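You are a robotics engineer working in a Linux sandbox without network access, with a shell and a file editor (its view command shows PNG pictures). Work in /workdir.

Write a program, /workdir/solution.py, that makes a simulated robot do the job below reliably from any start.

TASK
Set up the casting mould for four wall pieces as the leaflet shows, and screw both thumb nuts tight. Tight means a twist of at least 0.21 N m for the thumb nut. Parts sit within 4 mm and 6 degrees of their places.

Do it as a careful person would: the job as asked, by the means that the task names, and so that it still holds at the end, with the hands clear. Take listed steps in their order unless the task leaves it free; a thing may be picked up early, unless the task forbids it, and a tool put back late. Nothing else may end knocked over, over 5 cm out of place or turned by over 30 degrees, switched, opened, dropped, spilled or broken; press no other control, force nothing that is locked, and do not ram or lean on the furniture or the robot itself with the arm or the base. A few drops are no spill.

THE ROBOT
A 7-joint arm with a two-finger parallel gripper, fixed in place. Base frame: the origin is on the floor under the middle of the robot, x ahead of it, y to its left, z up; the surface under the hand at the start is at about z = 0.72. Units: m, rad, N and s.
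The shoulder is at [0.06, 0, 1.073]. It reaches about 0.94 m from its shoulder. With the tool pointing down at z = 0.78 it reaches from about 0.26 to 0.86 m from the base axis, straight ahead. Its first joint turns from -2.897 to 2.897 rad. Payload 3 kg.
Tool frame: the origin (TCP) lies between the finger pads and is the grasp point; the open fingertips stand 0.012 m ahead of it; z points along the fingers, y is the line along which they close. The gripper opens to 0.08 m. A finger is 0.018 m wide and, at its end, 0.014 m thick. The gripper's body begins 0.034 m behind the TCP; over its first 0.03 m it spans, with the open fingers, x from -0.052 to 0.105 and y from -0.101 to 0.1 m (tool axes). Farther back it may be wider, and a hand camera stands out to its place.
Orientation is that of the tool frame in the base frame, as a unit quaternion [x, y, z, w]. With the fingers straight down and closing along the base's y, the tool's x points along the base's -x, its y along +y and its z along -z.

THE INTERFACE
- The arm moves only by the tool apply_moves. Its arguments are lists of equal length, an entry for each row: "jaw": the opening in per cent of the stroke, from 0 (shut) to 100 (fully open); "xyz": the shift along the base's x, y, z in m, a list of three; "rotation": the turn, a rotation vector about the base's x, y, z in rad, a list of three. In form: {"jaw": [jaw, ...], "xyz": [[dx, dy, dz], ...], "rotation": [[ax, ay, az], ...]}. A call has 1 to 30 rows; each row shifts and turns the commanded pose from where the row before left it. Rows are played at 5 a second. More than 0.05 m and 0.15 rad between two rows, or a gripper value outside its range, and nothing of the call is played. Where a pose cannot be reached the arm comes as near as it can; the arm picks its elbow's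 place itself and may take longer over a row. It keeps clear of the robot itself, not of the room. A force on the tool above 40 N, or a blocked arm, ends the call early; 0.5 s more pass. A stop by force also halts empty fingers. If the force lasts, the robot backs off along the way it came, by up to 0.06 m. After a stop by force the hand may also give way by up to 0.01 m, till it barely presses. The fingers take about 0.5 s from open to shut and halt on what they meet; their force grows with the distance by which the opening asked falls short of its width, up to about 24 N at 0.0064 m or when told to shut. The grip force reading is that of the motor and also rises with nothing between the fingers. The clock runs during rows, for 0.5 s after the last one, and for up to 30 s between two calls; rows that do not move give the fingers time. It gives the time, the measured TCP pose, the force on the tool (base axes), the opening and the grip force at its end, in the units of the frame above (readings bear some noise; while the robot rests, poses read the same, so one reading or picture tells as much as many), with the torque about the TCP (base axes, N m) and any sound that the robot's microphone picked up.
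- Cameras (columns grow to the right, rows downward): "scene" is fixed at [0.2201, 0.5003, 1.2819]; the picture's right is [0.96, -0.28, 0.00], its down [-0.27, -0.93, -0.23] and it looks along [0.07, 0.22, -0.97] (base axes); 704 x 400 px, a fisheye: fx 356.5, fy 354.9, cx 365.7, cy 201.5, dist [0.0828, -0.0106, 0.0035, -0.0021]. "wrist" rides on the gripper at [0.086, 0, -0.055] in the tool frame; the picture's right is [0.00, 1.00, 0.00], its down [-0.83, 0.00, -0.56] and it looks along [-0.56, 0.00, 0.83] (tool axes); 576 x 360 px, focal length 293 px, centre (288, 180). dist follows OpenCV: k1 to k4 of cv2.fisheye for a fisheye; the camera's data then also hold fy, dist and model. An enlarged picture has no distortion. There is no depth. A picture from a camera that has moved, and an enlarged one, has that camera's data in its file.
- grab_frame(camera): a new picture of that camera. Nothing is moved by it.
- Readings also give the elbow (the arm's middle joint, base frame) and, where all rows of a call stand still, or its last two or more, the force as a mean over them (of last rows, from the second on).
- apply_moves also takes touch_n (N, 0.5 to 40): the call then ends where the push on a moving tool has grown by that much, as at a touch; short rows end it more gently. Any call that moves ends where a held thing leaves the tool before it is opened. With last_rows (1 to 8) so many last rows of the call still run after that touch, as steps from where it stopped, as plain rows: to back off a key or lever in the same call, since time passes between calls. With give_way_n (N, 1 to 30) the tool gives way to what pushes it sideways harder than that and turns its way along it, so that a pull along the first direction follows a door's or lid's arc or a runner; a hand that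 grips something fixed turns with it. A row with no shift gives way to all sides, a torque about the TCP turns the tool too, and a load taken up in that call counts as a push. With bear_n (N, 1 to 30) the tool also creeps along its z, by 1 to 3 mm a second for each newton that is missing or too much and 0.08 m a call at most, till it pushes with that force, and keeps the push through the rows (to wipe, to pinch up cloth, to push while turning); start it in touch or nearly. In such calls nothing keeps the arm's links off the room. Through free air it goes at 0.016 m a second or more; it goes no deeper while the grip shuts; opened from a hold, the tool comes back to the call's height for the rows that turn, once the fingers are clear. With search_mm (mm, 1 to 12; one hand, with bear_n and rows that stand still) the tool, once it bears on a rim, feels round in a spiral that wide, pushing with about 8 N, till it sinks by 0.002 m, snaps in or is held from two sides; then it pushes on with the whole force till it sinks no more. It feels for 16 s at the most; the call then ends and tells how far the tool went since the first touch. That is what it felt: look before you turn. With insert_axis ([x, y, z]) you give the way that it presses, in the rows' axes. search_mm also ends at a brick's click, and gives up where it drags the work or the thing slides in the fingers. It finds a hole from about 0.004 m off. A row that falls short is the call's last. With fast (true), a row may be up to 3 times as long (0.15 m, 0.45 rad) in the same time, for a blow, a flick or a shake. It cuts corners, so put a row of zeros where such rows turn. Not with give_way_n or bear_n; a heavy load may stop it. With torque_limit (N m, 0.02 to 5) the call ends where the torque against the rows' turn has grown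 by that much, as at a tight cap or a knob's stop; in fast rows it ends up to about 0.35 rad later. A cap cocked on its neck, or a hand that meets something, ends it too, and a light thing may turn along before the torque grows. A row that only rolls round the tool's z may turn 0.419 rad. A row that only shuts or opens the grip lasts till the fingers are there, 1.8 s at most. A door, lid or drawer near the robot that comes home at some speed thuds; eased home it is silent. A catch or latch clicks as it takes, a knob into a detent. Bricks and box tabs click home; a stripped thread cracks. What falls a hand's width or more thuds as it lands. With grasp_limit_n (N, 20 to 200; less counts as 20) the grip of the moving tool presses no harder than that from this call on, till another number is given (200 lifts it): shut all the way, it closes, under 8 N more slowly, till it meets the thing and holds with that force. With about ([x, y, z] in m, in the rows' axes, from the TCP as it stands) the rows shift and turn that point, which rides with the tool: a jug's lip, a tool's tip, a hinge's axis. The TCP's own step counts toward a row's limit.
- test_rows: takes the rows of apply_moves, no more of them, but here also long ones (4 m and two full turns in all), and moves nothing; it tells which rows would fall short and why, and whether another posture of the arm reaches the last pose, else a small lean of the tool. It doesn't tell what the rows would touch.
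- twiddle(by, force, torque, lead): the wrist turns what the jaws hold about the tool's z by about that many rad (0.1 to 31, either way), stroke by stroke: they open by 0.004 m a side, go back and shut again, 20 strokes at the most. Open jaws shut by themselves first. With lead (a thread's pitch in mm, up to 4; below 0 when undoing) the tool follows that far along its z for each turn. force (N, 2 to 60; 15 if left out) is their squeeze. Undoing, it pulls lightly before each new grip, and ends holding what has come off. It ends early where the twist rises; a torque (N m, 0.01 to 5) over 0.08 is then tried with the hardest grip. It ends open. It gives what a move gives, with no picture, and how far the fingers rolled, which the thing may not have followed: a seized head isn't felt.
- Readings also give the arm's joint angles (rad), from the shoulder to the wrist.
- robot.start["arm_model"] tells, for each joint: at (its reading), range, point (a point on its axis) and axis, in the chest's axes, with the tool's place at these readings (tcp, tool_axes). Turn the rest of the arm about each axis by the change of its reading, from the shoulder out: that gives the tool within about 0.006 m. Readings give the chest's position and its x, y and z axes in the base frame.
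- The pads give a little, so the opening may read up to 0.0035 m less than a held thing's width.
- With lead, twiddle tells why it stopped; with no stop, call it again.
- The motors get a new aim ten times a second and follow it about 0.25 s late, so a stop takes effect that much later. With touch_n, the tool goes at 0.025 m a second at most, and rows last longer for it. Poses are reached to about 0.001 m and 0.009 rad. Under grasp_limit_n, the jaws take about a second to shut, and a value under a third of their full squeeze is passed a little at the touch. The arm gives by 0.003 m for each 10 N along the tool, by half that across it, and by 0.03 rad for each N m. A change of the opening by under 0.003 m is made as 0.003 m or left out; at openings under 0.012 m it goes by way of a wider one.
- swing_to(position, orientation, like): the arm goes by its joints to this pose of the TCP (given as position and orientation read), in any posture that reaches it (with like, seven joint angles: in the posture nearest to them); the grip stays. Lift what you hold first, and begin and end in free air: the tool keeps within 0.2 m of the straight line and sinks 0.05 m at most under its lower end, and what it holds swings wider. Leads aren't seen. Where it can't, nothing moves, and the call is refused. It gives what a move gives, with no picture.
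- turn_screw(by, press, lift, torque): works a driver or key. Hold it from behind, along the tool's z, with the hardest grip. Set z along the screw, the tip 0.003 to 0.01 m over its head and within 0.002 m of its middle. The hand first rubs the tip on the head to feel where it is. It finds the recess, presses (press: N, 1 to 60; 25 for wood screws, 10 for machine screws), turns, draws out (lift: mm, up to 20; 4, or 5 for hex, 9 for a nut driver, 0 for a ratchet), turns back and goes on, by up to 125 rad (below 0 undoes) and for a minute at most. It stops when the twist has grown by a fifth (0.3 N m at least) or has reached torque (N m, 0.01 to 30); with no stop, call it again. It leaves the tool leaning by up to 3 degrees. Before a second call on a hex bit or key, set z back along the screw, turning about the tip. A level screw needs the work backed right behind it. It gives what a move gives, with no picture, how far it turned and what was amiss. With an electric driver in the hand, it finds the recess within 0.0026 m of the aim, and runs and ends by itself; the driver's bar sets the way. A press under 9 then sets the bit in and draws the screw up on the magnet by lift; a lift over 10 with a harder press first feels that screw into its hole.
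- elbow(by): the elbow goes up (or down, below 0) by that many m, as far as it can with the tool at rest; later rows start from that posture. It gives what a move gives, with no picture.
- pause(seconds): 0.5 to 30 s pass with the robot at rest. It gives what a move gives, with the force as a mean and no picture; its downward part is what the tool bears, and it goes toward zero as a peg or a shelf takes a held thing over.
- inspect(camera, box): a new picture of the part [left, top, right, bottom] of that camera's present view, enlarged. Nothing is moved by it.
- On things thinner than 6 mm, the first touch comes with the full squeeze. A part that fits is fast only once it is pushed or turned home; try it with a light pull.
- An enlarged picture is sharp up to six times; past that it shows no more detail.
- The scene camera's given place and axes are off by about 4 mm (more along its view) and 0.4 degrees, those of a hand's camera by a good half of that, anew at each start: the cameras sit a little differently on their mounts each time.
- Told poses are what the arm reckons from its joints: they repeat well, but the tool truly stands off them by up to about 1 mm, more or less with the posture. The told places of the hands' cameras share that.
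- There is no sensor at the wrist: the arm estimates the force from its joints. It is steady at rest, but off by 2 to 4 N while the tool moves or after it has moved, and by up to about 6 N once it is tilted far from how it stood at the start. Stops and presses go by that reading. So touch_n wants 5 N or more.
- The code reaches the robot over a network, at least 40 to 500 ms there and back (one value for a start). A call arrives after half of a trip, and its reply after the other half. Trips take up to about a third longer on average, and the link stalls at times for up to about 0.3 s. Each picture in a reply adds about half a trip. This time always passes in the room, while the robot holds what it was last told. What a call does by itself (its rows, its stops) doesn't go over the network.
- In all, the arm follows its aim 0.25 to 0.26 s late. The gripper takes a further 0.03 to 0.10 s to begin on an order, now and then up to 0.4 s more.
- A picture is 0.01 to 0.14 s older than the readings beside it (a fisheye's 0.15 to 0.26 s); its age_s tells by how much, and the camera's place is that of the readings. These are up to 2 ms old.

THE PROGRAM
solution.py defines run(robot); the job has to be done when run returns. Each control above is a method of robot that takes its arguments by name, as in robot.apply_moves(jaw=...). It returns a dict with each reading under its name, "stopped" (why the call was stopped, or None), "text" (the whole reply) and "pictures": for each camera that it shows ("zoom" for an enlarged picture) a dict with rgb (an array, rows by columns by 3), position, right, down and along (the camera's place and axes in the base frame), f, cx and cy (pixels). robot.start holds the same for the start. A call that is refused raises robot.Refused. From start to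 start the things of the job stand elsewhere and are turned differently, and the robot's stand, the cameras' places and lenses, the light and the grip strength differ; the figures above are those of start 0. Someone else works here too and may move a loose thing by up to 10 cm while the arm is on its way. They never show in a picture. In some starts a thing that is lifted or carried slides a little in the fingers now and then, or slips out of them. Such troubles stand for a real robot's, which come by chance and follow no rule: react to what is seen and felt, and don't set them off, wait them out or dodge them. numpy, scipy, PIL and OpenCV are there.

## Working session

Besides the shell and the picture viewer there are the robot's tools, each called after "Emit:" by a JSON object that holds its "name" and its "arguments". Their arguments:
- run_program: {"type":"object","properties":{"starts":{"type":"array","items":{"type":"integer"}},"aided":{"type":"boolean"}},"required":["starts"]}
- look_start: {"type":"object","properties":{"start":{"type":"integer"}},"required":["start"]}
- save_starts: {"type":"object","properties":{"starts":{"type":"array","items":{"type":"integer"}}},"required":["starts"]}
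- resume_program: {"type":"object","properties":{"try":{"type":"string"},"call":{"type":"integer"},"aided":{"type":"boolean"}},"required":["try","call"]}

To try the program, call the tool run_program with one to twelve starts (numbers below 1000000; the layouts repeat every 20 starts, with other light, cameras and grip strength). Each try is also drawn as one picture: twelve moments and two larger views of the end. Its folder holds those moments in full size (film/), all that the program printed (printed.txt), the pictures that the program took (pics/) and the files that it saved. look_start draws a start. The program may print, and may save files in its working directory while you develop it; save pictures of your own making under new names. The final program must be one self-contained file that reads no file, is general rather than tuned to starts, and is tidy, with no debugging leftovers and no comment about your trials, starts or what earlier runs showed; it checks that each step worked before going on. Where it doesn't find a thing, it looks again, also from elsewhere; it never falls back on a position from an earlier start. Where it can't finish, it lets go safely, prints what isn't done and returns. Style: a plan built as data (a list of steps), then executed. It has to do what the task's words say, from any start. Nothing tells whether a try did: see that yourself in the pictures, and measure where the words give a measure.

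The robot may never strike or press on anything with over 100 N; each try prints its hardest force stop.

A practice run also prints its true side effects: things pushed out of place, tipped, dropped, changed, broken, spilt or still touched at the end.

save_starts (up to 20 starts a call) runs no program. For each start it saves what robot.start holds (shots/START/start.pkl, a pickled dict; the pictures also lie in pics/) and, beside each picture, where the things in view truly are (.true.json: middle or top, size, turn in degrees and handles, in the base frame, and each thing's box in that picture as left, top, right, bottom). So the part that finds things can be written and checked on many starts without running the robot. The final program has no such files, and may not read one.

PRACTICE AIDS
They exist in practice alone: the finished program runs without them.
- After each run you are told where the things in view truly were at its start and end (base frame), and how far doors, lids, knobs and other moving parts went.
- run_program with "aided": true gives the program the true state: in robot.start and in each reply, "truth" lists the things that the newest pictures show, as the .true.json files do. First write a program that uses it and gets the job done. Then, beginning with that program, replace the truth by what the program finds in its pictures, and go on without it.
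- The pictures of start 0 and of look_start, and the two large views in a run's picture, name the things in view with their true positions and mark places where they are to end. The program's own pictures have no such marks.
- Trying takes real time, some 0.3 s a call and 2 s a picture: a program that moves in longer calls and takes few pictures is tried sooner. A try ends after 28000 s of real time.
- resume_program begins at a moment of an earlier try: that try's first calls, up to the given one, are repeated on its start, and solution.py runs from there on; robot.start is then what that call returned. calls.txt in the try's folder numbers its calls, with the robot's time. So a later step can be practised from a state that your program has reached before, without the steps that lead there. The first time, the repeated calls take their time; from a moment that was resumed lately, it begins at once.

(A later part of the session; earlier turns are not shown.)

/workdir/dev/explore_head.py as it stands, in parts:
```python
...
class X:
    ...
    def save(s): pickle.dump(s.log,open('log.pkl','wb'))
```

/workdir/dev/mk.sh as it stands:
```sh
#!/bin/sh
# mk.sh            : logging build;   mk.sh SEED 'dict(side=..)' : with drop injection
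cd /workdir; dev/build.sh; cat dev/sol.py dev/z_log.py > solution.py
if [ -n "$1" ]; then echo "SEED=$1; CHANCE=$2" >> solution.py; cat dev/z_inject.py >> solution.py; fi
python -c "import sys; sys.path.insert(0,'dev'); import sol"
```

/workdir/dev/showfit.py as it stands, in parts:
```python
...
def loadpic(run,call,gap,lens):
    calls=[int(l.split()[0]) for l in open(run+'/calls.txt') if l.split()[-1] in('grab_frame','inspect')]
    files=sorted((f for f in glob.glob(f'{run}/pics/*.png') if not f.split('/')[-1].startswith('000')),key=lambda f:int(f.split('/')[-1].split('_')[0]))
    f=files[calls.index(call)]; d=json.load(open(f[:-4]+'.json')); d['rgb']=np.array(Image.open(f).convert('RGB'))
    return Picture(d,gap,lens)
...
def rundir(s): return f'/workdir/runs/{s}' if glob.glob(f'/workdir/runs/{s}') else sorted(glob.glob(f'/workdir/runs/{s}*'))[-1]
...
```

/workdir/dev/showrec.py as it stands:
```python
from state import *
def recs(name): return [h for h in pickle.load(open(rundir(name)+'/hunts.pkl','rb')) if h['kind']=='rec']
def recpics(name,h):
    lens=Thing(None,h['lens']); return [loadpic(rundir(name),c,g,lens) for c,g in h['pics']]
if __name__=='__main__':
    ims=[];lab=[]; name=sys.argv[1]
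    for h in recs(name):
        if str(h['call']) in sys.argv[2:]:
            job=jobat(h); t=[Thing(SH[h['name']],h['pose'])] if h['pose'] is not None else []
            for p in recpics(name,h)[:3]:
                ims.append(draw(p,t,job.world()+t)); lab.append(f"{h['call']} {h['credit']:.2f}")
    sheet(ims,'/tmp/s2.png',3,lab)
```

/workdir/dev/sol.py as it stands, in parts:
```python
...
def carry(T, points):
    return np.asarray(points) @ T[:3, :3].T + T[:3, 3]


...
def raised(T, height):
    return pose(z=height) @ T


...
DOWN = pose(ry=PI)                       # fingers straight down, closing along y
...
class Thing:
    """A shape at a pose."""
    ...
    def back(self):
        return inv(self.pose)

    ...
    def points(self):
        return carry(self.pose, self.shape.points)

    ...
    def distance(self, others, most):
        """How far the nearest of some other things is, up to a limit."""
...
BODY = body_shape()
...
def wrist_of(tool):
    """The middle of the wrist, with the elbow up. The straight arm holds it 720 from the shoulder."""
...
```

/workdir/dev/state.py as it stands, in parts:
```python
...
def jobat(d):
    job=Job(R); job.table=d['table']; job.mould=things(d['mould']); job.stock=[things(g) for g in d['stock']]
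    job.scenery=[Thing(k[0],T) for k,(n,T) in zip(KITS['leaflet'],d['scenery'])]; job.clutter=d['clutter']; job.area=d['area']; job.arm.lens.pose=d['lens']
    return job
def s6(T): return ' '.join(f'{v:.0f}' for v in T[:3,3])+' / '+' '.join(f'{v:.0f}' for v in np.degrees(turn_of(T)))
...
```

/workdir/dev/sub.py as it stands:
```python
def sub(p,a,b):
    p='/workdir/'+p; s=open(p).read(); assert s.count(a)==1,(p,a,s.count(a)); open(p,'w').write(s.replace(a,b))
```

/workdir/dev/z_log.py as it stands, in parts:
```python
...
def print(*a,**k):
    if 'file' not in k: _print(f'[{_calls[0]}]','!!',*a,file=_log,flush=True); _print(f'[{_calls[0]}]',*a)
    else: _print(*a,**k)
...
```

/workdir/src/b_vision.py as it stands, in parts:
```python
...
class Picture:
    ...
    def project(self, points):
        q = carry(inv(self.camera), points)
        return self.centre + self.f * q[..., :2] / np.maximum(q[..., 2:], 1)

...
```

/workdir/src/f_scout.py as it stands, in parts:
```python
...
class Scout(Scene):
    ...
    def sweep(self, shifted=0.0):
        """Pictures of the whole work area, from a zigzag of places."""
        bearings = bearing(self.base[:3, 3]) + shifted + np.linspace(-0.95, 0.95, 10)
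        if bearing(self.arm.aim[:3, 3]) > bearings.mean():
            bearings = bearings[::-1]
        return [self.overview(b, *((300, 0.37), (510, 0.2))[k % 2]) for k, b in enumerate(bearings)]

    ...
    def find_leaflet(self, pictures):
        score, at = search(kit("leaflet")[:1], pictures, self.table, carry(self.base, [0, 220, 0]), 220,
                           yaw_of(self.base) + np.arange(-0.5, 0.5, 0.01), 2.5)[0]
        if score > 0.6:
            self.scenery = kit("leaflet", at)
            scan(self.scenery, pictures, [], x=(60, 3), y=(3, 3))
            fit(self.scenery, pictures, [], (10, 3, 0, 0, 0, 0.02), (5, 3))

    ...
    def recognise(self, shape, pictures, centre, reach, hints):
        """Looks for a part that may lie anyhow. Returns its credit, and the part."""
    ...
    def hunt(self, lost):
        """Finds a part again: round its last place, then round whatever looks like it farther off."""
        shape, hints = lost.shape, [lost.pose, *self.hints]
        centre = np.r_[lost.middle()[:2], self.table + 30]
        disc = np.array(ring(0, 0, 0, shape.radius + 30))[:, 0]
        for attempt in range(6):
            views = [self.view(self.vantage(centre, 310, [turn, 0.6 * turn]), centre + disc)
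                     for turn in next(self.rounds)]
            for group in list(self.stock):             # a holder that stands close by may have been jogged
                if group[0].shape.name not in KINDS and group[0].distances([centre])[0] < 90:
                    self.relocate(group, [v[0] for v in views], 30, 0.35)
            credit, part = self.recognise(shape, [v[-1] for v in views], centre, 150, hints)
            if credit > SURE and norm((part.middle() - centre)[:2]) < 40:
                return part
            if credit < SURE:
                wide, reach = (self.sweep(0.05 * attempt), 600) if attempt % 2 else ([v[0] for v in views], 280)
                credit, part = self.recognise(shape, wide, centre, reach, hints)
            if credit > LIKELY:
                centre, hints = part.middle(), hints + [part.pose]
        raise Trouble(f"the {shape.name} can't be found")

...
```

View /tmp/s2.png

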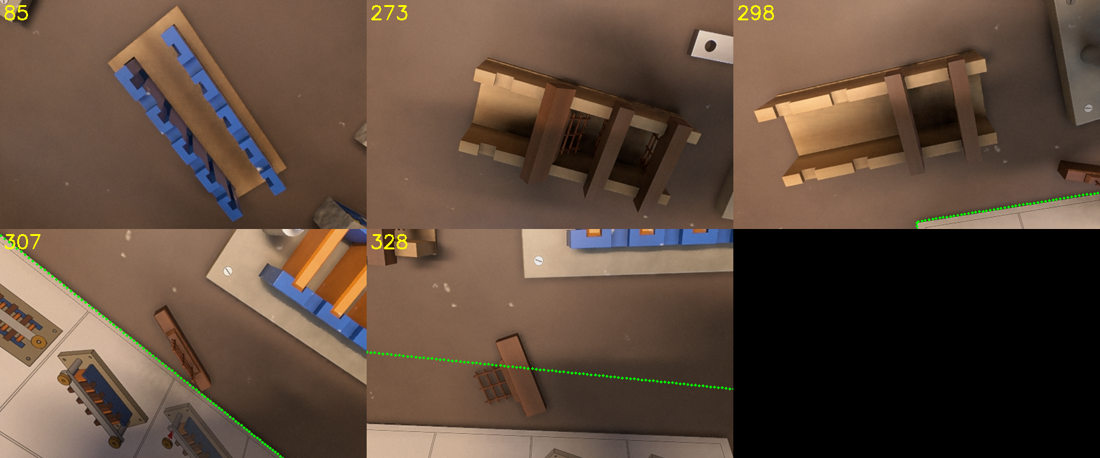

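```bash
cd /workdir/dev; ls ../runs/025_start132/pics | grep -E "^3(0[5-9]|1|2[0-3])" | grep png; cat > t_leaf.py <<'EOF'
from showrec import *
import glob,json
name='025_start132'; h=[h for h in recs(name) if h['call']==307][0]; job=jobat(h); ims=[]
lens=Thing(None,h['lens'])
p=loadpic(rundir(name),312,44,lens); im=p.rgb.astype(np.uint8).copy()
for t in job.scenery:
    for u in p.project(t.points()): 
        if np.abs(u).max()<2000: cv2.circle(im,tuple(int(v) for v in u),2,(0,255,0),-1)
L=job.scenery[0]
for dz in (0,-28):
    tool=raised(p.tool,dz); print('tool in leaflet frame',s6(L.back@tool@DOWN),'body room',Thing(BODY,tool).distance(job.scenery,100),'wrist',np.round(carry(L.back,wrist_of(tool))))
from PIL import Image
a=Image.open(rundir(name)+'/film/09_559s.png').convert('RGB').resize((634,360)); b=Image.open(rundir(name)+'/film/10_752s.png').convert('RGB').resize((634,360))
im=Image.fromarray(np.hstack([im,np.array(a),np.array(b)])); im.thumbnail((1500,1500)); im.save('/tmp/s2.png')
EOF
python t_leaf.py
```

```text
305_wrist.png
306_zoom.png
308_wrist.png
309_zoom.png
315_wrist.png
316_zoom.png
tool in leaflet frame 34 -35 58 / -0 0 113 body room 18.76034694442643 wrist [  41. -122.  265.]
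tool in leaflet frame 34 -35 30 / -0 0 113 body room 6.079530953769108 wrist [  41. -122.  237.]
```

View /tmp/s2.png

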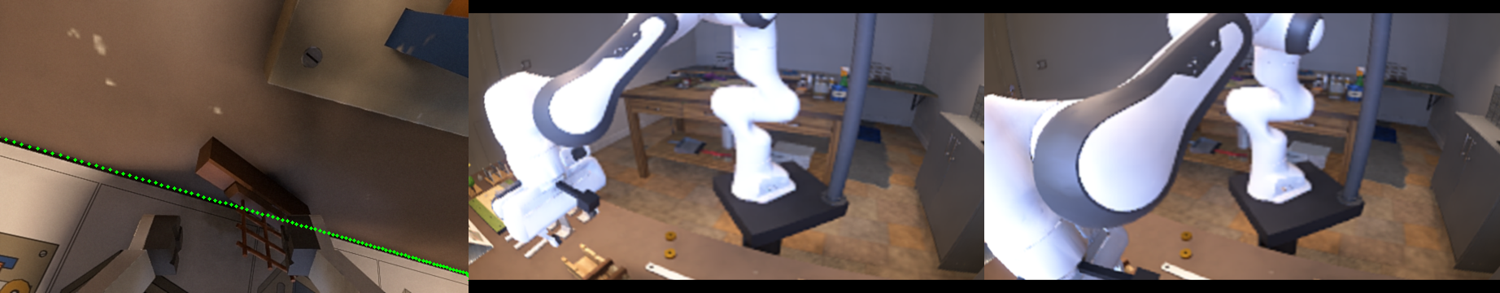

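```bash
cd /workdir; cat > dev/e.py <<'EOF'
from sub import sub
sub('src/f_scout.py','''                wide, reach = (self.sweep(0.05 * attempt), 600) if attempt % 2 else ([v[0] for v in views], 280)
                credit, part = self.recognise(shape, wide, centre, reach, hints)
''','''                wide, reach = [v[0] for v in views], 280
                if attempt % 2:
                    wide, reach = self.sweep(0.05 * attempt), 600
                    self.find_leaflet(wide)
                credit, part = self.recognise(shape, wide, centre, reach, hints)
''')
EOF
python dev/e.py; dev/mk.sh; tail -5 solution.py; cat dev/summ.py; cat dev/z_log.py | head -70
```

```text
    t=time.time()
    try: _run(_Robot(robot))
    except Exception: _w('CRASH',traceback.format_exc()); raise
    finally: pickle.dump(_dumps,open('fits.pkl','wb')); pickle.dump(_hunts,open('hunts.pkl','wb')); _w('real',time.time()-t,'cpu',time.process_time())
_trace(Job,'start_thread',lambda s,a,r:f'{r}')
import sys,glob,re,numpy as np,collections
S=collections.defaultdict(list); stats='-s' in sys.argv
for pre in [a for a in sys.argv[1:] if a!='-s']:
  for run in sorted(glob.glob(f'/workdir/runs/{pre}*')):
    L=open(run+'/log.txt').read().split('\n'); step='';notes=[];part=''
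    for l in L:
        w=l.split()
        if len(w)<3: continue
        if w[1]=='STEP': step=' '.join(w[2:]); part=next((p for p in('side','plate','cage','bar','nut') if p in step),'')
        if w[1]=='fit' and w[2] not in('discover','find_leaflet'):
            m=re.search(r'fit (\w+) ([a-z ]+) \d+ ([\d.]+) at .* d (.*)',l); S[f'{m[1]} {m[2]}'].append(float(m[3]))
        if w[1]=='offset_from_seat' and w[2]!='None':
            v=[float(x) for x in w[2:9] if x!='/']; S[f'dz {part}'].append(v[2]); S[f'dxy {part}'].append(np.hypot(*v[:2])); S[f'tilt {part}'].append(np.hypot(*v[3:5]))
        if w[1]=='lower': S[f'short {part}'].append(float(w[5]))
        if w[1] in('INJECT','CRASH','REFUSED','swing_to'): notes.append(l[:60])
        if w[1]=='!!' and 'is set up' not in l: notes.append(w[0]+' '+(l.split(': ',1)[1][:70] if 'Stopped' not in l else l[:100]))
        if w[1]=='recognise': notes.append(f'{w[0]} rec{w[4]} {w[6]}')
        if w[1]=='test_rows' and 'fall short' in l: notes.append(l[:110])
        if w[1]=='checked' and 'DETOUR' in l: notes.append(f'{w[0]} detour {w[2]} {w[3]}'+(' vague' if 'vague' in l else '')+(' topples' if 'topples' in l else ''))
    print(run.split('/')[-1],re.sub(r'\.\d+','',L[-2][:60]),' ; '.join(notes))
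if stats:
  for k in sorted(S): v=np.array(S[k]); print(f'{k}: n{len(v)} {v.min():.2f} {np.median(v):.2f} {v.max():.2f}',end=' | ')


# ======== development logging
import sys, time, pickle, traceback
_log=open('log.txt','w'); _calls=[0]; _dumps=[]; _hunts=[]; _job=[None]
def _w(*a): print(f'[{_calls[0]}]',*a,file=_log,flush=True)
def _p6(T): return ' '.join(f'{v:.1f}' for v in T[:3,3])+' / '+' '.join(f'{v:.1f}' for v in np.degrees(turn_of(T)))
class _Robot:
    def __init__(s,r): s._r=r; s.start=r.start; s.Refused=r.Refused
    def __getattr__(s,n):
        f=getattr(s._r,n)
        def g(**k):
            try: r=f(**k)
            except s.Refused as e: _w('REFUSED',n,str(e)[:300]); raise
            _calls[0]+=1
            for p in (r.get('pictures') or {}).values(): p['call']=_calls[0]
            if n=='test_rows': _w('    test_rows',r['text'][:200].replace('\n',' | '))
            elif n not in('grab_frame','inspect'):
                extra=[l for l in r['text'].split('\n') if l.split(':')[0] not in('clock','position','orientation','wrist_force','mean force','torque','finger_gap','grasp_force','joint angles','elbow','chest position','chest axes') and 'joints allow' not in l]
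                _w('   ',n,len(k.get('jaw',[])),{a:b for a,b in k.items() if a not in('jaw','xyz','rotation','position','orientation','like')} or '',f"t{r.get('clock')}",r.get('position'),'F',r.get('wrist_force'),'gap',r.get('finger_gap'),'q1',r['joint angles'][0],' | '.join(extra))
            return r
        return g
_Pinit=Picture.__init__
def _pi(s,data,gap,lens): _Pinit(s,data,gap,lens); s.call=data.get('call'); s.gap=gap
Picture.__init__=_pi
_fit=fit
def _tw(w): return [(t.shape.name,t.pose) for t in w]
def fit(things,pictures,world,*a,**k):
    before=things[0].pose; s=_fit(things,pictures,world,*a,**k); who=sys._getframe(1).f_code.co_name
    if who!='recognise' and (who not in('calibrate',) or len(pictures)>3):
        _w('  fit',who,things[0].shape.name,len(things),f'{s:.2f}','at',_p6(things[0].pose),'d',_p6(inv(before)@things[0].pose))
        _dumps.append(dict(who=who,score=s,call=_calls[0],lens=pictures[0].lens.pose,pics=[(p.call,p.gap) for p in pictures],before=before,things=_tw(things),world=_tw(world)))
    return s
def _trace(cls,name,show):
    f=getattr(cls,name)
    def g(s,*a,**k):
        t=time.process_time(); r=f(s,*a,**k); _w(' ',name,show(s,a,r),f'({time.process_time()-t:.1f}s)'); return r
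    setattr(cls,name,g)
def _state(s): return dict(call=_calls[0],table=s.table,mould=_tw(s.mould),stock=[_tw(g) for g in s.stock],scenery=_tw(s.scenery),clutter=s.clutter,area=s.area,lens=s.arm.lens.pose)
def _carry(s,r):
    if not r.part: return 'none'
    g=r.grip
    return f'{r.part.shape.name} {r.cost:.2f} from '+_p6(inv(s.base)@r.part.pose)+' grip '+_p6(g.tool@DOWN)+f' w {g.width:.0f} open {g.opening:.0f} tilt {tilt_of(g.approach(r.part)):.2f}'+(' draw' if g.draw is not None else '')+(' vague' if g.vague else '')+(' DETOUR '+_p6(inv(s.base)@r.place)+(' topples' if r.rest.topples else '') if r.rest else '')
def _chk(s,a,r): _hunts.append(dict(_state(s),kind='plan')); return _carry(s,r)
def _rec(s,a,r):
    _hunts.append(dict(_state(s),kind='rec',name=a[0].name,pics=[(p.call,p.gap) for p in a[1]],centre=a[2],reach=a[3],hints=list(a[4]),credit=r[0],pose=r[1] and r[1].pose))
    return f'{a[0].name} reach {a[3]} credit {r[0]:.2f} '+(_p6(r[1].pose) if r[1] else '')
_trace(Scout,'calibrate',lambda s,a,r:_p6(s.base)+' lens '+_p6(s.arm.lens.pose))
_trace(Job,'checked',_chk)
_trace(Scout,'recognise',_rec)
_trace(Job,'feel',lambda s,a,r:f'{s.held.shape.name} {r} grip '+_p6(s.grip.tool@DOWN))
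_trace(Job,'lower',lambda s,a,r:f'height {a[1]} short {r:.1f}')
_trace(Job,'offset_from_seat',lambda s,a,r:'None' if r is None else _p6(r))
_trace(Arm,'settle',lambda s,a,r:_p6(inv(a[0])@s.pose))
_perform=perform
def perform(job,step): _job[0]=job; _w('STEP',step.words); return _perform(job,step)
_print=print
def print(*a,**k):
    if 'file' not in k: _print(f'[{_calls[0]}]','!!',*a,file=_log,flush=True); _print(f'[{_calls[0]}]',*a)
    else: _print(*a,**k)
_run=run
def run(robot):
    t=time.time()
    try: _run(_Robot(robot))
    except Exception: _w('CRASH',traceback.format_exc()); raise
    finally: pickle.dump(_dumps,open('fits.pkl','wb')); pickle.dump(_hunts,open('hunts.pkl','wb')); _w('real',time.time()-t,'cpu',time.process_time())
_trace(Job,'start_thread',lambda s,a,r:f'{r}')
```

Emit:
{"name": "run_program", "arguments": {"starts": [136,137,138,139,140,141,142,143,144,145,146,147]}}

```text
start 136: the program ran to its end; ended at 923 s after 379 calls; force stops 0; side effects: none; picture: runs/026_start136/film.png
truly, at the start (base frame, m): mould side middle [0.15, 0.745, 0.756], turned -40.0 degrees; mould side middle [0.181, 0.782, 0.756], turned 140.0 degrees; mould plate middle [-0.014, 0.609, 0.75], turned -37.0 degrees; mould plate middle [0.021, 0.583, 0.75], turned -37.0 degrees; mould plate middle [0.056, 0.556, 0.75], turned -37.0 degrees; mould plate middle [0.091, 0.53, 0.75], turned -37.0 degrees; mould plate middle [0.127, 0.504, 0.75], turned -37.0 degrees; wire cage middle [0.572, 0.419, 0.758], turned -48.0 degrees; wire cage middle [0.604, 0.383, 0.758], turned -48.0 degrees; wire cage middle [0.636, 0.347, 0.758], turned -48.0 degrees; wire cage middle [0.668, 0.311, 0.758], turned -48.0 degrees; clamp bar middle [0.303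, 0.365, 0.726], turned -53.0 degrees; thumb nut middle [0.449, 0.129, 0.728], turned 75.0 degrees; thumb nut middle [0.5, 0.525, 0.728], turned -45.0 degrees; orange wall segment middle [0.588, 0.052, 0.766], turned -49.0 degrees; blue wall segment middle [0.653, 0.115, 0.766], turned -41.0 degrees
truly, at the end (base frame, m): mould side middle [0.317, 0.515, 0.759], turned -45.0 degrees; mould side middle [0.361, 0.559, 0.759], turned 135.0 degrees; mould plate middle [0.391, 0.486, 0.765], turned 135.0 degrees; mould plate middle [0.288, 0.588, 0.765], turned -45.0 degrees; mould plate middle [0.364, 0.512, 0.765], turned -45.0 degrees; mould plate middle [0.314, 0.563, 0.765], turned -45.0 degrees; mould plate middle [0.34, 0.537, 0.765], turned -45.0 degrees; wire cage middle [0.378, 0.499, 0.774], turned -45.0 degrees; wire cage middle [0.352, 0.524, 0.774], turned -45.0 degrees; wire cage middle [0.327, 0.55, 0.774], turned -45.0 degrees; wire cage middle [0.301, 0.575, 0.774], turned -45.0 degrees; clamp bar middle [0.34, 0.537, 0.81], turned -45.0 degrees; thumb nut middle [0.413, 0.464, 0.824], turned 111.0 degrees; thumb nut middle [0.266, 0.611, 0.824], turned -146.0 degrees; leaflet middle [0.569, 0.672, 0.853], turned -46.0 degrees; plate holder middle [0.056, 0.556, 0.727], turned -37.0 degrees
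[379] The mould is set up and both thumb nuts are tight.

start 137: the program ran to its end; ended at 1045 s after 412 calls; force stops 0; side effects: none; picture: runs/026_start137/film.png
truly, at the start (base frame, m): mould side middle [0.63, -0.152, 0.756], turned -126.0 degrees; mould side middle [0.669, -0.18, 0.756], turned 54.0 degrees; mould plate middle [0.6, 0.009, 0.75], turned -126.0 degrees; mould plate middle [0.574, -0.026, 0.75], turned -126.0 degrees; mould plate middle [0.548, -0.062, 0.75], turned -126.0 degrees; mould plate middle [0.522, -0.097, 0.75], turned -126.0 degrees; mould plate middle [0.496, -0.133, 0.75], turned -126.0 degrees; wire cage middle [0.251, -0.529, 0.758], turned -124.0 degrees; wire cage middle [0.224, -0.569, 0.758], turned -124.0 degrees; wire cage middle [0.197, -0.608, 0.758], turned -124.0 degrees; wire cage middle [0.17, -0.648, 0.758], turned -124.0 degrees; clamp bar middle [0.252, -0.208, 0.726], turned 40.0 degrees; thumb nut middle [0.158, -0.491, 0.728], turned -9.0 degrees; thumb nut middle [0.08, -0.541, 0.728], turned 40.0 degrees; plate holder middle [0.548, -0.062, 0.727], turned -126.0 degrees; side holder middle [0.65, -0.166, 0.727], turned -126.0 degrees
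truly, at the end (base frame, m): mould side middle [0.374, -0.317, 0.759], turned -135.0 degrees; mould side middle [0.418, -0.361, 0.759], turned 45.0 degrees; mould plate middle [0.345, -0.39, 0.765], turned -135.0 degrees; mould plate middle [0.447, -0.288, 0.765], turned -135.0 degrees; mould plate middle [0.371, -0.364, 0.765], turned -135.0 degrees; mould plate middle [0.422, -0.314, 0.765], turned -135.0 degrees; mould plate middle [0.396, -0.339, 0.765], turned -135.0 degrees; wire cage middle [0.358, -0.378, 0.774], turned -135.0 degrees; wire cage middle [0.384, -0.352, 0.774], turned -135.0 degrees; wire cage middle [0.409, -0.327, 0.774], turned -135.0 degrees; wire cage middle [0.435, -0.301, 0.774], turned 45.0 degrees; clamp bar middle [0.397, -0.339, 0.81], turned 45.0 degrees; thumb nut middle [0.322, -0.413, 0.824], turned 20.0 degrees; thumb nut middle [0.47, -0.266, 0.824], turned 78.0 degrees; leaflet middle [0.606, -0.495, 0.853], turned -140.0 degrees; cage holder middle [0.211, -0.588, 0.746], turned -124.0 degrees
[89] set the near side into its slot: the side doesn't go in
[223] hang cage 1 in its notches: the cage doesn't go in
[383] screw the right thumb nut tight: the nut doesn't catch on its stud
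[412] The mould is set up and both thumb nuts are tight.

start 138: the program ran to its end; ended at 933 s after 437 calls; force stops 0; side effects: none; picture: runs/026_start138/film.png
truly, at the start (base frame, m): mould side middle [0.197, 0.605, 0.756], turned -38.0 degrees; mould side middle [0.227, 0.643, 0.756], turned 142.0 degrees; mould plate middle [-0.034, 0.57, 0.75], turned -39.0 degrees; mould plate middle [0.0, 0.542, 0.75], turned -39.0 degrees; mould plate middle [0.034, 0.514, 0.75], turned -39.0 degrees; mould plate middle [0.068, 0.486, 0.75], turned -39.0 degrees; mould plate middle [0.102, 0.458, 0.75], turned -39.0 degrees; wire cage middle [0.519, 0.291, 0.758], turned -42.0 degrees; wire cage middle [0.555, 0.259, 0.758], turned -42.0 degrees; wire cage middle [0.59, 0.227, 0.758], turned -42.0 degrees; wire cage middle [0.626, 0.195, 0.758], turned -42.0 degrees; clamp bar middle [0.248, 0.321, 0.726], turned -52.0 degrees; thumb nut middle [0.431, 0.25, 0.728], turned -140.0 degrees; thumb nut middle [0.713, 0.153, 0.728], turned 162.0 degrees; plate holder middle [0.034, 0.514, 0.727], turned -39.0 degrees; side holder middle [0.212, 0.624, 0.727], turned -38.0 degrees
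truly, at the end (base frame, m): mould side middle [0.353, 0.41, 0.759], turned -45.0 degrees; mould side middle [0.397, 0.454, 0.759], turned 135.0 degrees; mould plate middle [0.425, 0.381, 0.765], turned 135.0 degrees; mould plate middle [0.324, 0.483, 0.765], turned 135.0 degrees; mould plate middle [0.4, 0.406, 0.765], turned -45.0 degrees; mould plate middle [0.349, 0.457, 0.765], turned -45.0 degrees; mould plate middle [0.375, 0.432, 0.765], turned -45.0 degrees; wire cage middle [0.413, 0.394, 0.774], turned -45.0 degrees; wire cage middle [0.388, 0.42, 0.774], turned -45.0 degrees; wire cage middle [0.362, 0.445, 0.774], turned -45.0 degrees; wire cage middle [0.337, 0.47, 0.774], turned -45.0 degrees; clamp bar middle [0.375, 0.433, 0.81], turned -45.0 degrees; thumb nut middle [0.301, 0.505, 0.824], turned -65.0 degrees; thumb nut middle [0.448, 0.358, 0.824], turned 116.0 degrees; leaflet middle [0.546, 0.596, 0.853], turned -46.0 degrees; cage holder middle [0.572, 0.243, 0.746], turned -42.0 degrees
[64] set the far side into its slot: the side doesn't go in
[81] set the far side into its slot: the side doesn't go in
[367] screw the left thumb nut tight: the nut doesn't catch on its stud
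[409] screw the right thumb nut tight: the nut doesn't catch on its stud
[437] The mould is set up and both thumb nuts are tight.

start 139: the program ran to its end; ended at 1062 s after 475 calls; force stops 0; side effects: none; picture: runs/026_start139/film.png
truly, at the start (base frame, m): mould side middle [0.191, 0.652, 0.756], turned -33.0 degrees; mould side middle [0.218, 0.692, 0.756], turned 147.0 degrees; mould plate middle [-0.004, 0.526, 0.75], turned -15.0 degrees; mould plate middle [0.039, 0.515, 0.75], turned -15.0 degrees; mould plate middle [0.081, 0.504, 0.75], turned -15.0 degrees; mould plate middle [0.124, 0.493, 0.75], turned -15.0 degrees; mould plate middle [0.166, 0.481, 0.75], turned -15.0 degrees; wire cage middle [0.546, 0.338, 0.758], turned -35.0 degrees; wire cage middle [0.585, 0.31, 0.758], turned -35.0 degrees; wire cage middle [0.625, 0.283, 0.758], turned -35.0 degrees; wire cage middle [0.664, 0.255, 0.758], turned -35.0 degrees; clamp bar middle [0.363, 0.164, 0.726], turned -28.0 degrees; thumb nut middle [0.543, 0.167, 0.728], turned -180.0 degrees; thumb nut middle [0.615, 0.073, 0.728], turned -19.0 degrees; leaflet middle [0.559, 0.629, 0.853], turned -56.0 degrees; plate holder middle [0.081, 0.504, 0.727], turned -15.0 degrees
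truly, at the end (base frame, m): mould side middle [0.353, 0.41, 0.759], turned -45.0 degrees; mould side middle [0.397, 0.454, 0.759], turned 135.0 degrees; mould plate middle [0.426, 0.381, 0.765], turned -45.0 degrees; mould plate middle [0.323, 0.482, 0.765], turned -45.0 degrees; mould plate middle [0.4, 0.407, 0.765], turned -45.0 degrees; mould plate middle [0.349, 0.457, 0.765], turned -45.0 degrees; mould plate middle [0.375, 0.432, 0.765], turned -45.0 degrees; wire cage middle [0.413, 0.394, 0.774], turned -45.0 degrees; wire cage middle [0.387, 0.419, 0.774], turned -45.0 degrees; wire cage middle [0.363, 0.445, 0.774], turned -45.0 degrees; wire cage middle [0.337, 0.47, 0.774], turned -45.0 degrees; clamp bar middle [0.375, 0.432, 0.81], turned 135.0 degrees; thumb nut middle [0.301, 0.505, 0.824], turned -124.0 degrees; thumb nut middle [0.448, 0.358, 0.824], turned 53.0 degrees; leaflet middle [0.559, 0.629, 0.853], turned -56.0 degrees; cage holder middle [0.605, 0.296, 0.746], turned -35.0 degrees
[87] set the near side into its slot: the side doesn't go in
[341] screw the left thumb nut tight: the nut doesn't catch on its stud
[385] screw the right thumb nut tight: the nut doesn't catch on its stud
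[401] screw the right thumb nut tight: the nut is not held straight
[410] screw the right thumb nut tight: the nut has to be looked at again
[445] screw the right thumb nut tight: the nut doesn't catch on its stud
[475] The mould is set up and both thumb nuts are tight.

start 140: the program ran to its end; ended at 941 s after 369 calls; force stops 0; side effects: none; picture: runs/026_start140/film.png
truly, at the start (base frame, m): mould side middle [0.256, 0.699, 0.756], turned -37.0 degrees; mould side middle [0.285, 0.738, 0.756], turned 143.0 degrees; mould plate middle [0.063, 0.638, 0.75], turned -40.0 degrees; mould plate middle [0.096, 0.609, 0.75], turned -40.0 degrees; mould plate middle [0.13, 0.581, 0.75], turned -40.0 degrees; mould plate middle [0.164, 0.553, 0.75], turned -40.0 degrees; mould plate middle [0.197, 0.524, 0.75], turned -40.0 degrees; wire cage middle [0.598, 0.309, 0.758], turned -42.0 degrees; wire cage middle [0.633, 0.277, 0.758], turned -42.0 degrees; wire cage middle [0.669, 0.245, 0.758], turned -42.0 degrees; wire cage middle [0.705, 0.212, 0.758], turned -42.0 degrees; clamp bar middle [0.374, 0.259, 0.726], turned -53.0 degrees; thumb nut middle [0.503, 0.281, 0.728], turned 119.0 degrees; thumb nut middle [0.333, 0.398, 0.728], turned 161.0 degrees; cage holder middle [0.651, 0.261, 0.746], turned -42.0 degrees
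truly, at the end (base frame, m): mould side middle [0.432, 0.488, 0.759], turned 135.0 degrees; mould side middle [0.388, 0.444, 0.759], turned -45.0 degrees; mould plate middle [0.461, 0.416, 0.765], turned -45.0 degrees; mould plate middle [0.36, 0.518, 0.765], turned -45.0 degrees; mould plate middle [0.436, 0.441, 0.765], turned -45.0 degrees; mould plate middle [0.385, 0.492, 0.765], turned -45.0 degrees; mould plate middle [0.41, 0.466, 0.765], turned -45.0 degrees; wire cage middle [0.449, 0.429, 0.774], turned -45.0 degrees; wire cage middle [0.423, 0.453, 0.774], turned -45.0 degrees; wire cage middle [0.398, 0.48, 0.774], turned -45.0 degrees; wire cage middle [0.372, 0.504, 0.774], turned -45.0 degrees; clamp bar middle [0.411, 0.466, 0.81], turned -45.0 degrees; thumb nut middle [0.337, 0.54, 0.824], turned 179.0 degrees; thumb nut middle [0.484, 0.393, 0.824], turned 176.0 degrees; leaflet middle [0.632, 0.507, 0.853], turned -45.0 degrees; plate holder middle [0.13, 0.581, 0.727], turned -40.0 degrees
[369] The mould is set up and both thumb nuts are tight.

start 141: the program ran to its end; ended at 1008 s after 415 calls; force stops 0; side effects: none; picture: runs/026_start141/film.png
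truly, at the start (base frame, m): mould side middle [0.281, 0.67, 0.756], turned -35.0 degrees; mould side middle [0.308, 0.71, 0.756], turned 145.0 degrees; mould plate middle [0.155, 0.641, 0.75], turned -41.0 degrees; mould plate middle [0.188, 0.612, 0.75], turned -41.0 degrees; mould plate middle [0.221, 0.583, 0.75], turned -41.0 degrees; mould plate middle [0.254, 0.554, 0.75], turned -41.0 degrees; mould plate middle [0.287, 0.524, 0.75], turned -41.0 degrees; wire cage middle [0.692, 0.439, 0.758], turned -73.0 degrees; wire cage middle [0.706, 0.393, 0.758], turned -73.0 degrees; wire cage middle [0.72, 0.347, 0.758], turned -73.0 degrees; wire cage middle [0.734, 0.301, 0.758], turned -73.0 degrees; clamp bar middle [0.166, 0.486, 0.726], turned -62.0 degrees; thumb nut middle [0.456, 0.272, 0.728], turned 93.0 degrees; thumb nut middle [0.85, 0.27, 0.728], turned -25.0 degrees; plate holder middle [0.221, 0.583, 0.727], turned -41.0 degrees; wash tile middle [0.0, 0.707, 0.724], turned -42.0 degrees
truly, at the end (base frame, m): mould side middle [0.459, 0.445, 0.759], turned -45.0 degrees; mould side middle [0.503, 0.488, 0.759], turned 135.0 degrees; mould plate middle [0.532, 0.416, 0.765], turned -45.0 degrees; mould plate middle [0.43, 0.517, 0.765], turned -45.0 degrees; mould plate middle [0.507, 0.441, 0.765], turned -45.0 degrees; mould plate middle [0.456, 0.492, 0.765], turned -45.0 degrees; mould plate middle [0.481, 0.466, 0.765], turned -45.0 degrees; wire cage middle [0.52, 0.429, 0.774], turned -45.0 degrees; wire cage middle [0.494, 0.454, 0.774], turned -45.0 degrees; wire cage middle [0.468, 0.479, 0.774], turned -45.0 degrees; wire cage middle [0.443, 0.504, 0.774], turned -45.0 degrees; clamp bar middle [0.482, 0.467, 0.81], turned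 -45.0 degrees; thumb nut middle [0.407, 0.54, 0.824], turned 128.0 degrees; thumb nut middle [0.554, 0.393, 0.824], turned -164.0 degrees; leaflet middle [0.587, 0.739, 0.853], turned -56.0 degrees; cage holder middle [0.713, 0.37, 0.746], turned -73.0 degrees
[415] The mould is set up and both thumb nuts are tight.

start 142: the program ran to its end; ended at 914 s after 368 calls; force stops 0; side effects: none; picture: runs/026_start142/film.png
truly, at the start (base frame, m): mould side middle [0.26, 0.703, 0.756], turned -40.0 degrees; mould side middle [0.291, 0.74, 0.756], turned 140.0 degrees; mould plate middle [0.045, 0.589, 0.75], turned -10.0 degrees; mould plate middle [0.088, 0.581, 0.75], turned -10.0 degrees; mould plate middle [0.131, 0.574, 0.75], turned -10.0 degrees; mould plate middle [0.174, 0.566, 0.75], turned -10.0 degrees; mould plate middle [0.218, 0.558, 0.75], turned -10.0 degrees; wire cage middle [0.517, 0.317, 0.758], turned -30.0 degrees; wire cage middle [0.559, 0.293, 0.758], turned -30.0 degrees; wire cage middle [0.6, 0.269, 0.758], turned -30.0 degrees; wire cage middle [0.642, 0.244, 0.758], turned -30.0 degrees; clamp bar middle [0.271, 0.371, 0.726], turned 137.0 degrees; thumb nut middle [0.412, 0.159, 0.728], turned -71.0 degrees; thumb nut middle [0.678, 0.311, 0.728], turned -137.0 degrees; plate holder middle [0.131, 0.574, 0.727], turned -10.0 degrees; side holder middle [0.275, 0.721, 0.727], turned -40.0 degrees
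truly, at the end (base frame, m): mould side middle [0.432, 0.489, 0.759], turned 135.0 degrees; mould side middle [0.388, 0.445, 0.759], turned -45.0 degrees; mould plate middle [0.359, 0.518, 0.765], turned -45.0 degrees; mould plate middle [0.435, 0.442, 0.765], turned -45.0 degrees; mould plate middle [0.384, 0.493, 0.765], turned -45.0 degrees; mould plate middle [0.41, 0.467, 0.765], turned -45.0 degrees; mould plate middle [0.46, 0.416, 0.765], turned -45.0 degrees; wire cage middle [0.448, 0.429, 0.774], turned -45.0 degrees; wire cage middle [0.423, 0.454, 0.774], turned -45.0 degrees; wire cage middle [0.397, 0.48, 0.774], turned -45.0 degrees; wire cage middle [0.372, 0.506, 0.774], turned -45.0 degrees; clamp bar middle [0.41, 0.467, 0.81], turned 135.0 degrees; thumb nut middle [0.484, 0.393, 0.824], turned 158.0 degrees; thumb nut middle [0.337, 0.54, 0.824], turned -98.0 degrees; leaflet middle [0.619, 0.645, 0.853], turned -50.0 degrees; cage holder middle [0.579, 0.281, 0.746], turned -30.0 degrees
[368] The mould is set up and both thumb nuts are tight.

start 143: the program ran to its end; ended at 959 s after 376 calls; force stops 0; side effects: none; picture: runs/026_start143/film.png
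truly, at the start (base frame, m): mould side middle [0.092, 0.706, 0.756], turned -26.0 degrees; mould side middle [0.113, 0.749, 0.756], turned 154.0 degrees; mould plate middle [-0.039, 0.555, 0.75], turned -14.0 degrees; mould plate middle [0.003, 0.544, 0.75], turned -14.0 degrees; mould plate middle [0.046, 0.534, 0.75], turned -14.0 degrees; mould plate middle [0.089, 0.524, 0.75], turned -14.0 degrees; mould plate middle [0.132, 0.513, 0.75], turned -14.0 degrees; wire cage middle [0.545, 0.411, 0.758], turned -20.0 degrees; wire cage middle [0.59, 0.394, 0.758], turned -20.0 degrees; wire cage middle [0.635, 0.378, 0.758], turned -20.0 degrees; wire cage middle [0.68, 0.361, 0.758], turned -20.0 degrees; clamp bar middle [0.246, 0.349, 0.726], turned 141.0 degrees; thumb nut middle [0.183, 0.296, 0.728], turned -155.0 degrees; thumb nut middle [0.426, 0.38, 0.728], turned -77.0 degrees; orange wall segment middle [0.553, 0.016, 0.766], turned -49.0 degrees; blue wall segment middle [0.617, 0.079, 0.766], turned -41.0 degrees
truly, at the end (base frame, m): mould side middle [0.283, 0.48, 0.759], turned -45.0 degrees; mould side middle [0.326, 0.524, 0.759], turned 135.0 degrees; mould plate middle [0.355, 0.451, 0.765], turned -45.0 degrees; mould plate middle [0.254, 0.553, 0.765], turned -45.0 degrees; mould plate middle [0.33, 0.476, 0.765], turned -45.0 degrees; mould plate middle [0.305, 0.502, 0.765], turned -45.0 degrees; mould plate middle [0.279, 0.528, 0.765], turned -45.0 degrees; wire cage middle [0.343, 0.464, 0.774], turned -45.0 degrees; wire cage middle [0.318, 0.49, 0.774], turned -45.0 degrees; wire cage middle [0.293, 0.515, 0.774], turned -45.0 degrees; wire cage middle [0.267, 0.54, 0.774], turned -45.0 degrees; clamp bar middle [0.305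, 0.502, 0.81], turned 135.0 degrees; thumb nut middle [0.378, 0.429, 0.824], turned 70.0 degrees; thumb nut middle [0.231, 0.576, 0.824], turned -70.0 degrees; leaflet middle [0.423, 0.708, 0.853], turned -47.0 degrees; plate holder middle [0.046, 0.534, 0.727], turned -14.0 degrees
[375] The mould is set up and both thumb nuts are tight.

start 144: the program ran to its end; ended at 895 s after 385 calls; force stops 0; side effects: none; picture: runs/026_start144/film.png
truly, at the start (base frame, m): mould side middle [0.313, 0.757, 0.756], turned -40.0 degrees; mould side middle [0.344, 0.794, 0.756], turned 140.0 degrees; mould plate middle [0.105, 0.698, 0.75], turned -29.0 degrees; mould plate middle [0.143, 0.676, 0.75], turned -29.0 degrees; mould plate middle [0.181, 0.655, 0.75], turned -29.0 degrees; mould plate middle [0.22, 0.633, 0.75], turned -29.0 degrees; mould plate middle [0.258, 0.612, 0.75], turned -29.0 degrees; wire cage middle [0.601, 0.319, 0.758], turned -66.0 degrees; wire cage middle [0.621, 0.275, 0.758], turned -66.0 degrees; wire cage middle [0.641, 0.231, 0.758], turned -66.0 degrees; wire cage middle [0.66, 0.187, 0.758], turned -66.0 degrees; clamp bar middle [0.355, 0.466, 0.726], turned -42.0 degrees; thumb nut middle [0.481, 0.341, 0.728], turned -100.0 degrees; thumb nut middle [0.68, 0.447, 0.728], turned -86.0 degrees
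truly, at the end (base frame, m): mould side middle [0.503, 0.559, 0.759], turned 135.0 degrees; mould side middle [0.459, 0.515, 0.759], turned -45.0 degrees; mould plate middle [0.532, 0.486, 0.765], turned -45.0 degrees; mould plate middle [0.43, 0.588, 0.765], turned -45.0 degrees; mould plate middle [0.507, 0.512, 0.765], turned -45.0 degrees; mould plate middle [0.456, 0.563, 0.765], turned -45.0 degrees; mould plate middle [0.482, 0.538, 0.765], turned -45.0 degrees; wire cage middle [0.52, 0.499, 0.774], turned -45.0 degrees; wire cage middle [0.495, 0.525, 0.774], turned -45.0 degrees; wire cage middle [0.469, 0.55, 0.774], turned -45.0 degrees; wire cage middle [0.443, 0.576, 0.774], turned -45.0 degrees; clamp bar middle [0.481, 0.537, 0.81], turned 135.0 degrees; thumb nut middle [0.407, 0.611, 0.824], turned -120.0 degrees; thumb nut middle [0.554, 0.464, 0.824], turned -14.0 degrees; leaflet middle [0.684, 0.722, 0.853], turned -45.0 degrees; side holder middle [0.329, 0.775, 0.727], turned -40.0 degrees
[62] set the far side into its slot: the side doesn't go in
[385] The mould is set up and both thumb nuts are tight.

start 145: the program ran to its end; ended at 886 s after 380 calls; force stops 0; side effects: none; picture: runs/026_start145/film.png
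truly, at the start (base frame, m): mould side middle [0.191, 0.764, 0.756], turned -19.0 degrees; mould side middle [0.207, 0.809, 0.756], turned 161.0 degrees; mould plate middle [0.048, 0.706, 0.75], turned -44.0 degrees; mould plate middle [0.079, 0.676, 0.75], turned -44.0 degrees; mould plate middle [0.111, 0.645, 0.75], turned -44.0 degrees; mould plate middle [0.143, 0.614, 0.75], turned -44.0 degrees; mould plate middle [0.174, 0.584, 0.75], turned -44.0 degrees; wire cage middle [0.618, 0.466, 0.758], turned -74.0 degrees; wire cage middle [0.631, 0.42, 0.758], turned -74.0 degrees; wire cage middle [0.645, 0.374, 0.758], turned -74.0 degrees; wire cage middle [0.658, 0.328, 0.758], turned -74.0 degrees; clamp bar middle [0.526, 0.273, 0.726], turned 134.0 degrees; thumb nut middle [0.362, 0.274, 0.728], turned 153.0 degrees; thumb nut middle [0.257, 0.459, 0.728], turned -95.0 degrees
truly, at the end (base frame, m): mould side middle [0.432, 0.559, 0.759], turned 135.0 degrees; mould side middle [0.388, 0.515, 0.759], turned -45.0 degrees; mould plate middle [0.461, 0.487, 0.765], turned 136.0 degrees; mould plate middle [0.359, 0.588, 0.765], turned -45.0 degrees; mould plate middle [0.436, 0.512, 0.765], turned -45.0 degrees; mould plate middle [0.385, 0.563, 0.765], turned -45.0 degrees; mould plate middle [0.41, 0.538, 0.765], turned -44.0 degrees; wire cage middle [0.449, 0.5, 0.774], turned -44.0 degrees; wire cage middle [0.423, 0.525, 0.774], turned -45.0 degrees; wire cage middle [0.398, 0.55, 0.774], turned -44.0 degrees; wire cage middle [0.372, 0.576, 0.774], turned -45.0 degrees; clamp bar middle [0.41, 0.537, 0.81], turned -45.0 degrees; thumb nut middle [0.484, 0.464, 0.824], turned -152.0 degrees; thumb nut middle [0.337, 0.611, 0.824], turned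 -120.0 degrees; leaflet middle [0.562, 0.786, 0.853], turned -42.0 degrees; cage holder middle [0.638, 0.397, 0.746], turned -74.0 degrees
[380] The mould is set up and both thumb nuts are tight.

start 146: the program ran to its end; ended at 915 s after 371 calls; force stops 0; side effects: none; picture: runs/026_start146/film.png
truly, at the start (base frame, m): mould side middle [0.56, 0.263, 0.756], turned -108.0 degrees; mould side middle [0.606, 0.249, 0.756], turned 72.0 degrees; mould plate middle [0.391, 0.31, 0.75], turned -73.0 degrees; mould plate middle [0.404, 0.268, 0.75], turned -73.0 degrees; mould plate middle [0.416, 0.226, 0.75], turned -73.0 degrees; mould plate middle [0.429, 0.184, 0.75], turned -73.0 degrees; mould plate middle [0.442, 0.142, 0.75], turned -73.0 degrees; wire cage middle [0.588, -0.239, 0.758], turned -93.0 degrees; wire cage middle [0.586, -0.287, 0.758], turned -93.0 degrees; wire cage middle [0.583, -0.335, 0.758], turned -93.0 degrees; wire cage middle [0.58, -0.383, 0.758], turned -93.0 degrees; clamp bar middle [0.398, -0.115, 0.726], turned -89.0 degrees; thumb nut middle [0.441, -0.357, 0.728], turned 45.0 degrees; thumb nut middle [0.412, -0.416, 0.728], turned 5.0 degrees; plate holder middle [0.416, 0.226, 0.727], turned -73.0 degrees; side holder middle [0.583, 0.256, 0.727], turned -108.0 degrees
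truly, at the end (base frame, m): mould side middle [0.539, -0.06, 0.759], turned -90.0 degrees; mould side middle [0.601, -0.06, 0.759], turned 90.0 degrees; mould plate middle [0.57, -0.132, 0.765], turned -90.0 degrees; mould plate middle [0.57, 0.012, 0.765], turned 90.0 degrees; mould plate middle [0.57, -0.096, 0.765], turned -90.0 degrees; mould plate middle [0.57, -0.024, 0.765], turned -90.0 degrees; mould plate middle [0.571, -0.06, 0.765], turned -90.0 degrees; wire cage middle [0.57, -0.114, 0.774], turned -90.0 degrees; wire cage middle [0.57, -0.078, 0.774], turned -90.0 degrees; wire cage middle [0.571, -0.042, 0.774], turned -90.0 degrees; wire cage middle [0.571, -0.006, 0.774], turned -90.0 degrees; clamp bar middle [0.57, -0.06, 0.81], turned -90.0 degrees; thumb nut middle [0.57, 0.044, 0.824], turned 110.0 degrees; thumb nut middle [0.57, -0.164, 0.824], turned 31.0 degrees; leaflet middle [0.8, -0.11, 0.853], turned -75.0 degrees; cage holder middle [0.584, -0.311, 0.746], turned -93.0 degrees
[371] The mould is set up and both thumb nuts are tight.

start 147: the program ran to its end; ended at 1172 s after 441 calls; force stops 0; side effects: none; picture: runs/026_start147/film.png
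truly, at the start (base frame, m): mould side middle [0.515, 0.346, 0.756], turned -90.0 degrees; mould side middle [0.563, 0.346, 0.756], turned 90.0 degrees; mould plate middle [0.367, 0.356, 0.75], turned -83.0 degrees; mould plate middle [0.372, 0.313, 0.75], turned -83.0 degrees; mould plate middle [0.377, 0.269, 0.75], turned -83.0 degrees; mould plate middle [0.382, 0.225, 0.75], turned -83.0 degrees; mould plate middle [0.387, 0.181, 0.75], turned -83.0 degrees; wire cage middle [0.437, -0.136, 0.758], turned -107.0 degrees; wire cage middle [0.423, -0.182, 0.758], turned -107.0 degrees; wire cage middle [0.409, -0.228, 0.758], turned -107.0 degrees; wire cage middle [0.395, -0.274, 0.758], turned -107.0 degrees; clamp bar middle [0.623, -0.044, 0.726], turned -96.0 degrees; thumb nut middle [0.56, -0.127, 0.728], turned -9.0 degrees; thumb nut middle [0.382, -0.023, 0.728], turned -148.0 degrees; plate holder middle [0.377, 0.269, 0.727], turned -83.0 degrees
truly, at the end (base frame, m): mould side middle [0.489, 0.04, 0.759], turned -90.0 degrees; mould side middle [0.551, 0.04, 0.759], turned 90.0 degrees; mould plate middle [0.52, -0.032, 0.765], turned -90.0 degrees; mould plate middle [0.52, 0.112, 0.765], turned -90.0 degrees; mould plate middle [0.521, 0.004, 0.765], turned -90.0 degrees; mould plate middle [0.521, 0.076, 0.765], turned -90.0 degrees; mould plate middle [0.521, 0.04, 0.765], turned -90.0 degrees; wire cage middle [0.521, -0.014, 0.774], turned -90.0 degrees; wire cage middle [0.521, 0.022, 0.774], turned -90.0 degrees; wire cage middle [0.521, 0.058, 0.774], turned -90.0 degrees; wire cage middle [0.521, 0.094, 0.774], turned -90.0 degrees; clamp bar middle [0.521, 0.04, 0.81], turned 90.0 degrees; thumb nut middle [0.52, -0.064,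 0.824], turned -112.0 degrees; thumb nut middle [0.52, 0.144, 0.824], turned -81.0 degrees; leaflet middle [0.779, 0.043, 0.853], turned -91.0 degrees; cage holder middle [0.416, -0.205, 0.746], turned -107.0 degrees
truly, parts that move: window handle turns from 0 (shut) to 90 (open) degrees: 0 at the start, 0 to 0 on the way, 0 at the end
[372] screw the right thumb nut tight: the nut doesn't catch on its stud
[383] screw the right thumb nut tight: the nut is not held straight
[392] screw the right thumb nut tight: the nut has to be looked at again
[441] The mould is set up and both thumb nuts are tight.
```

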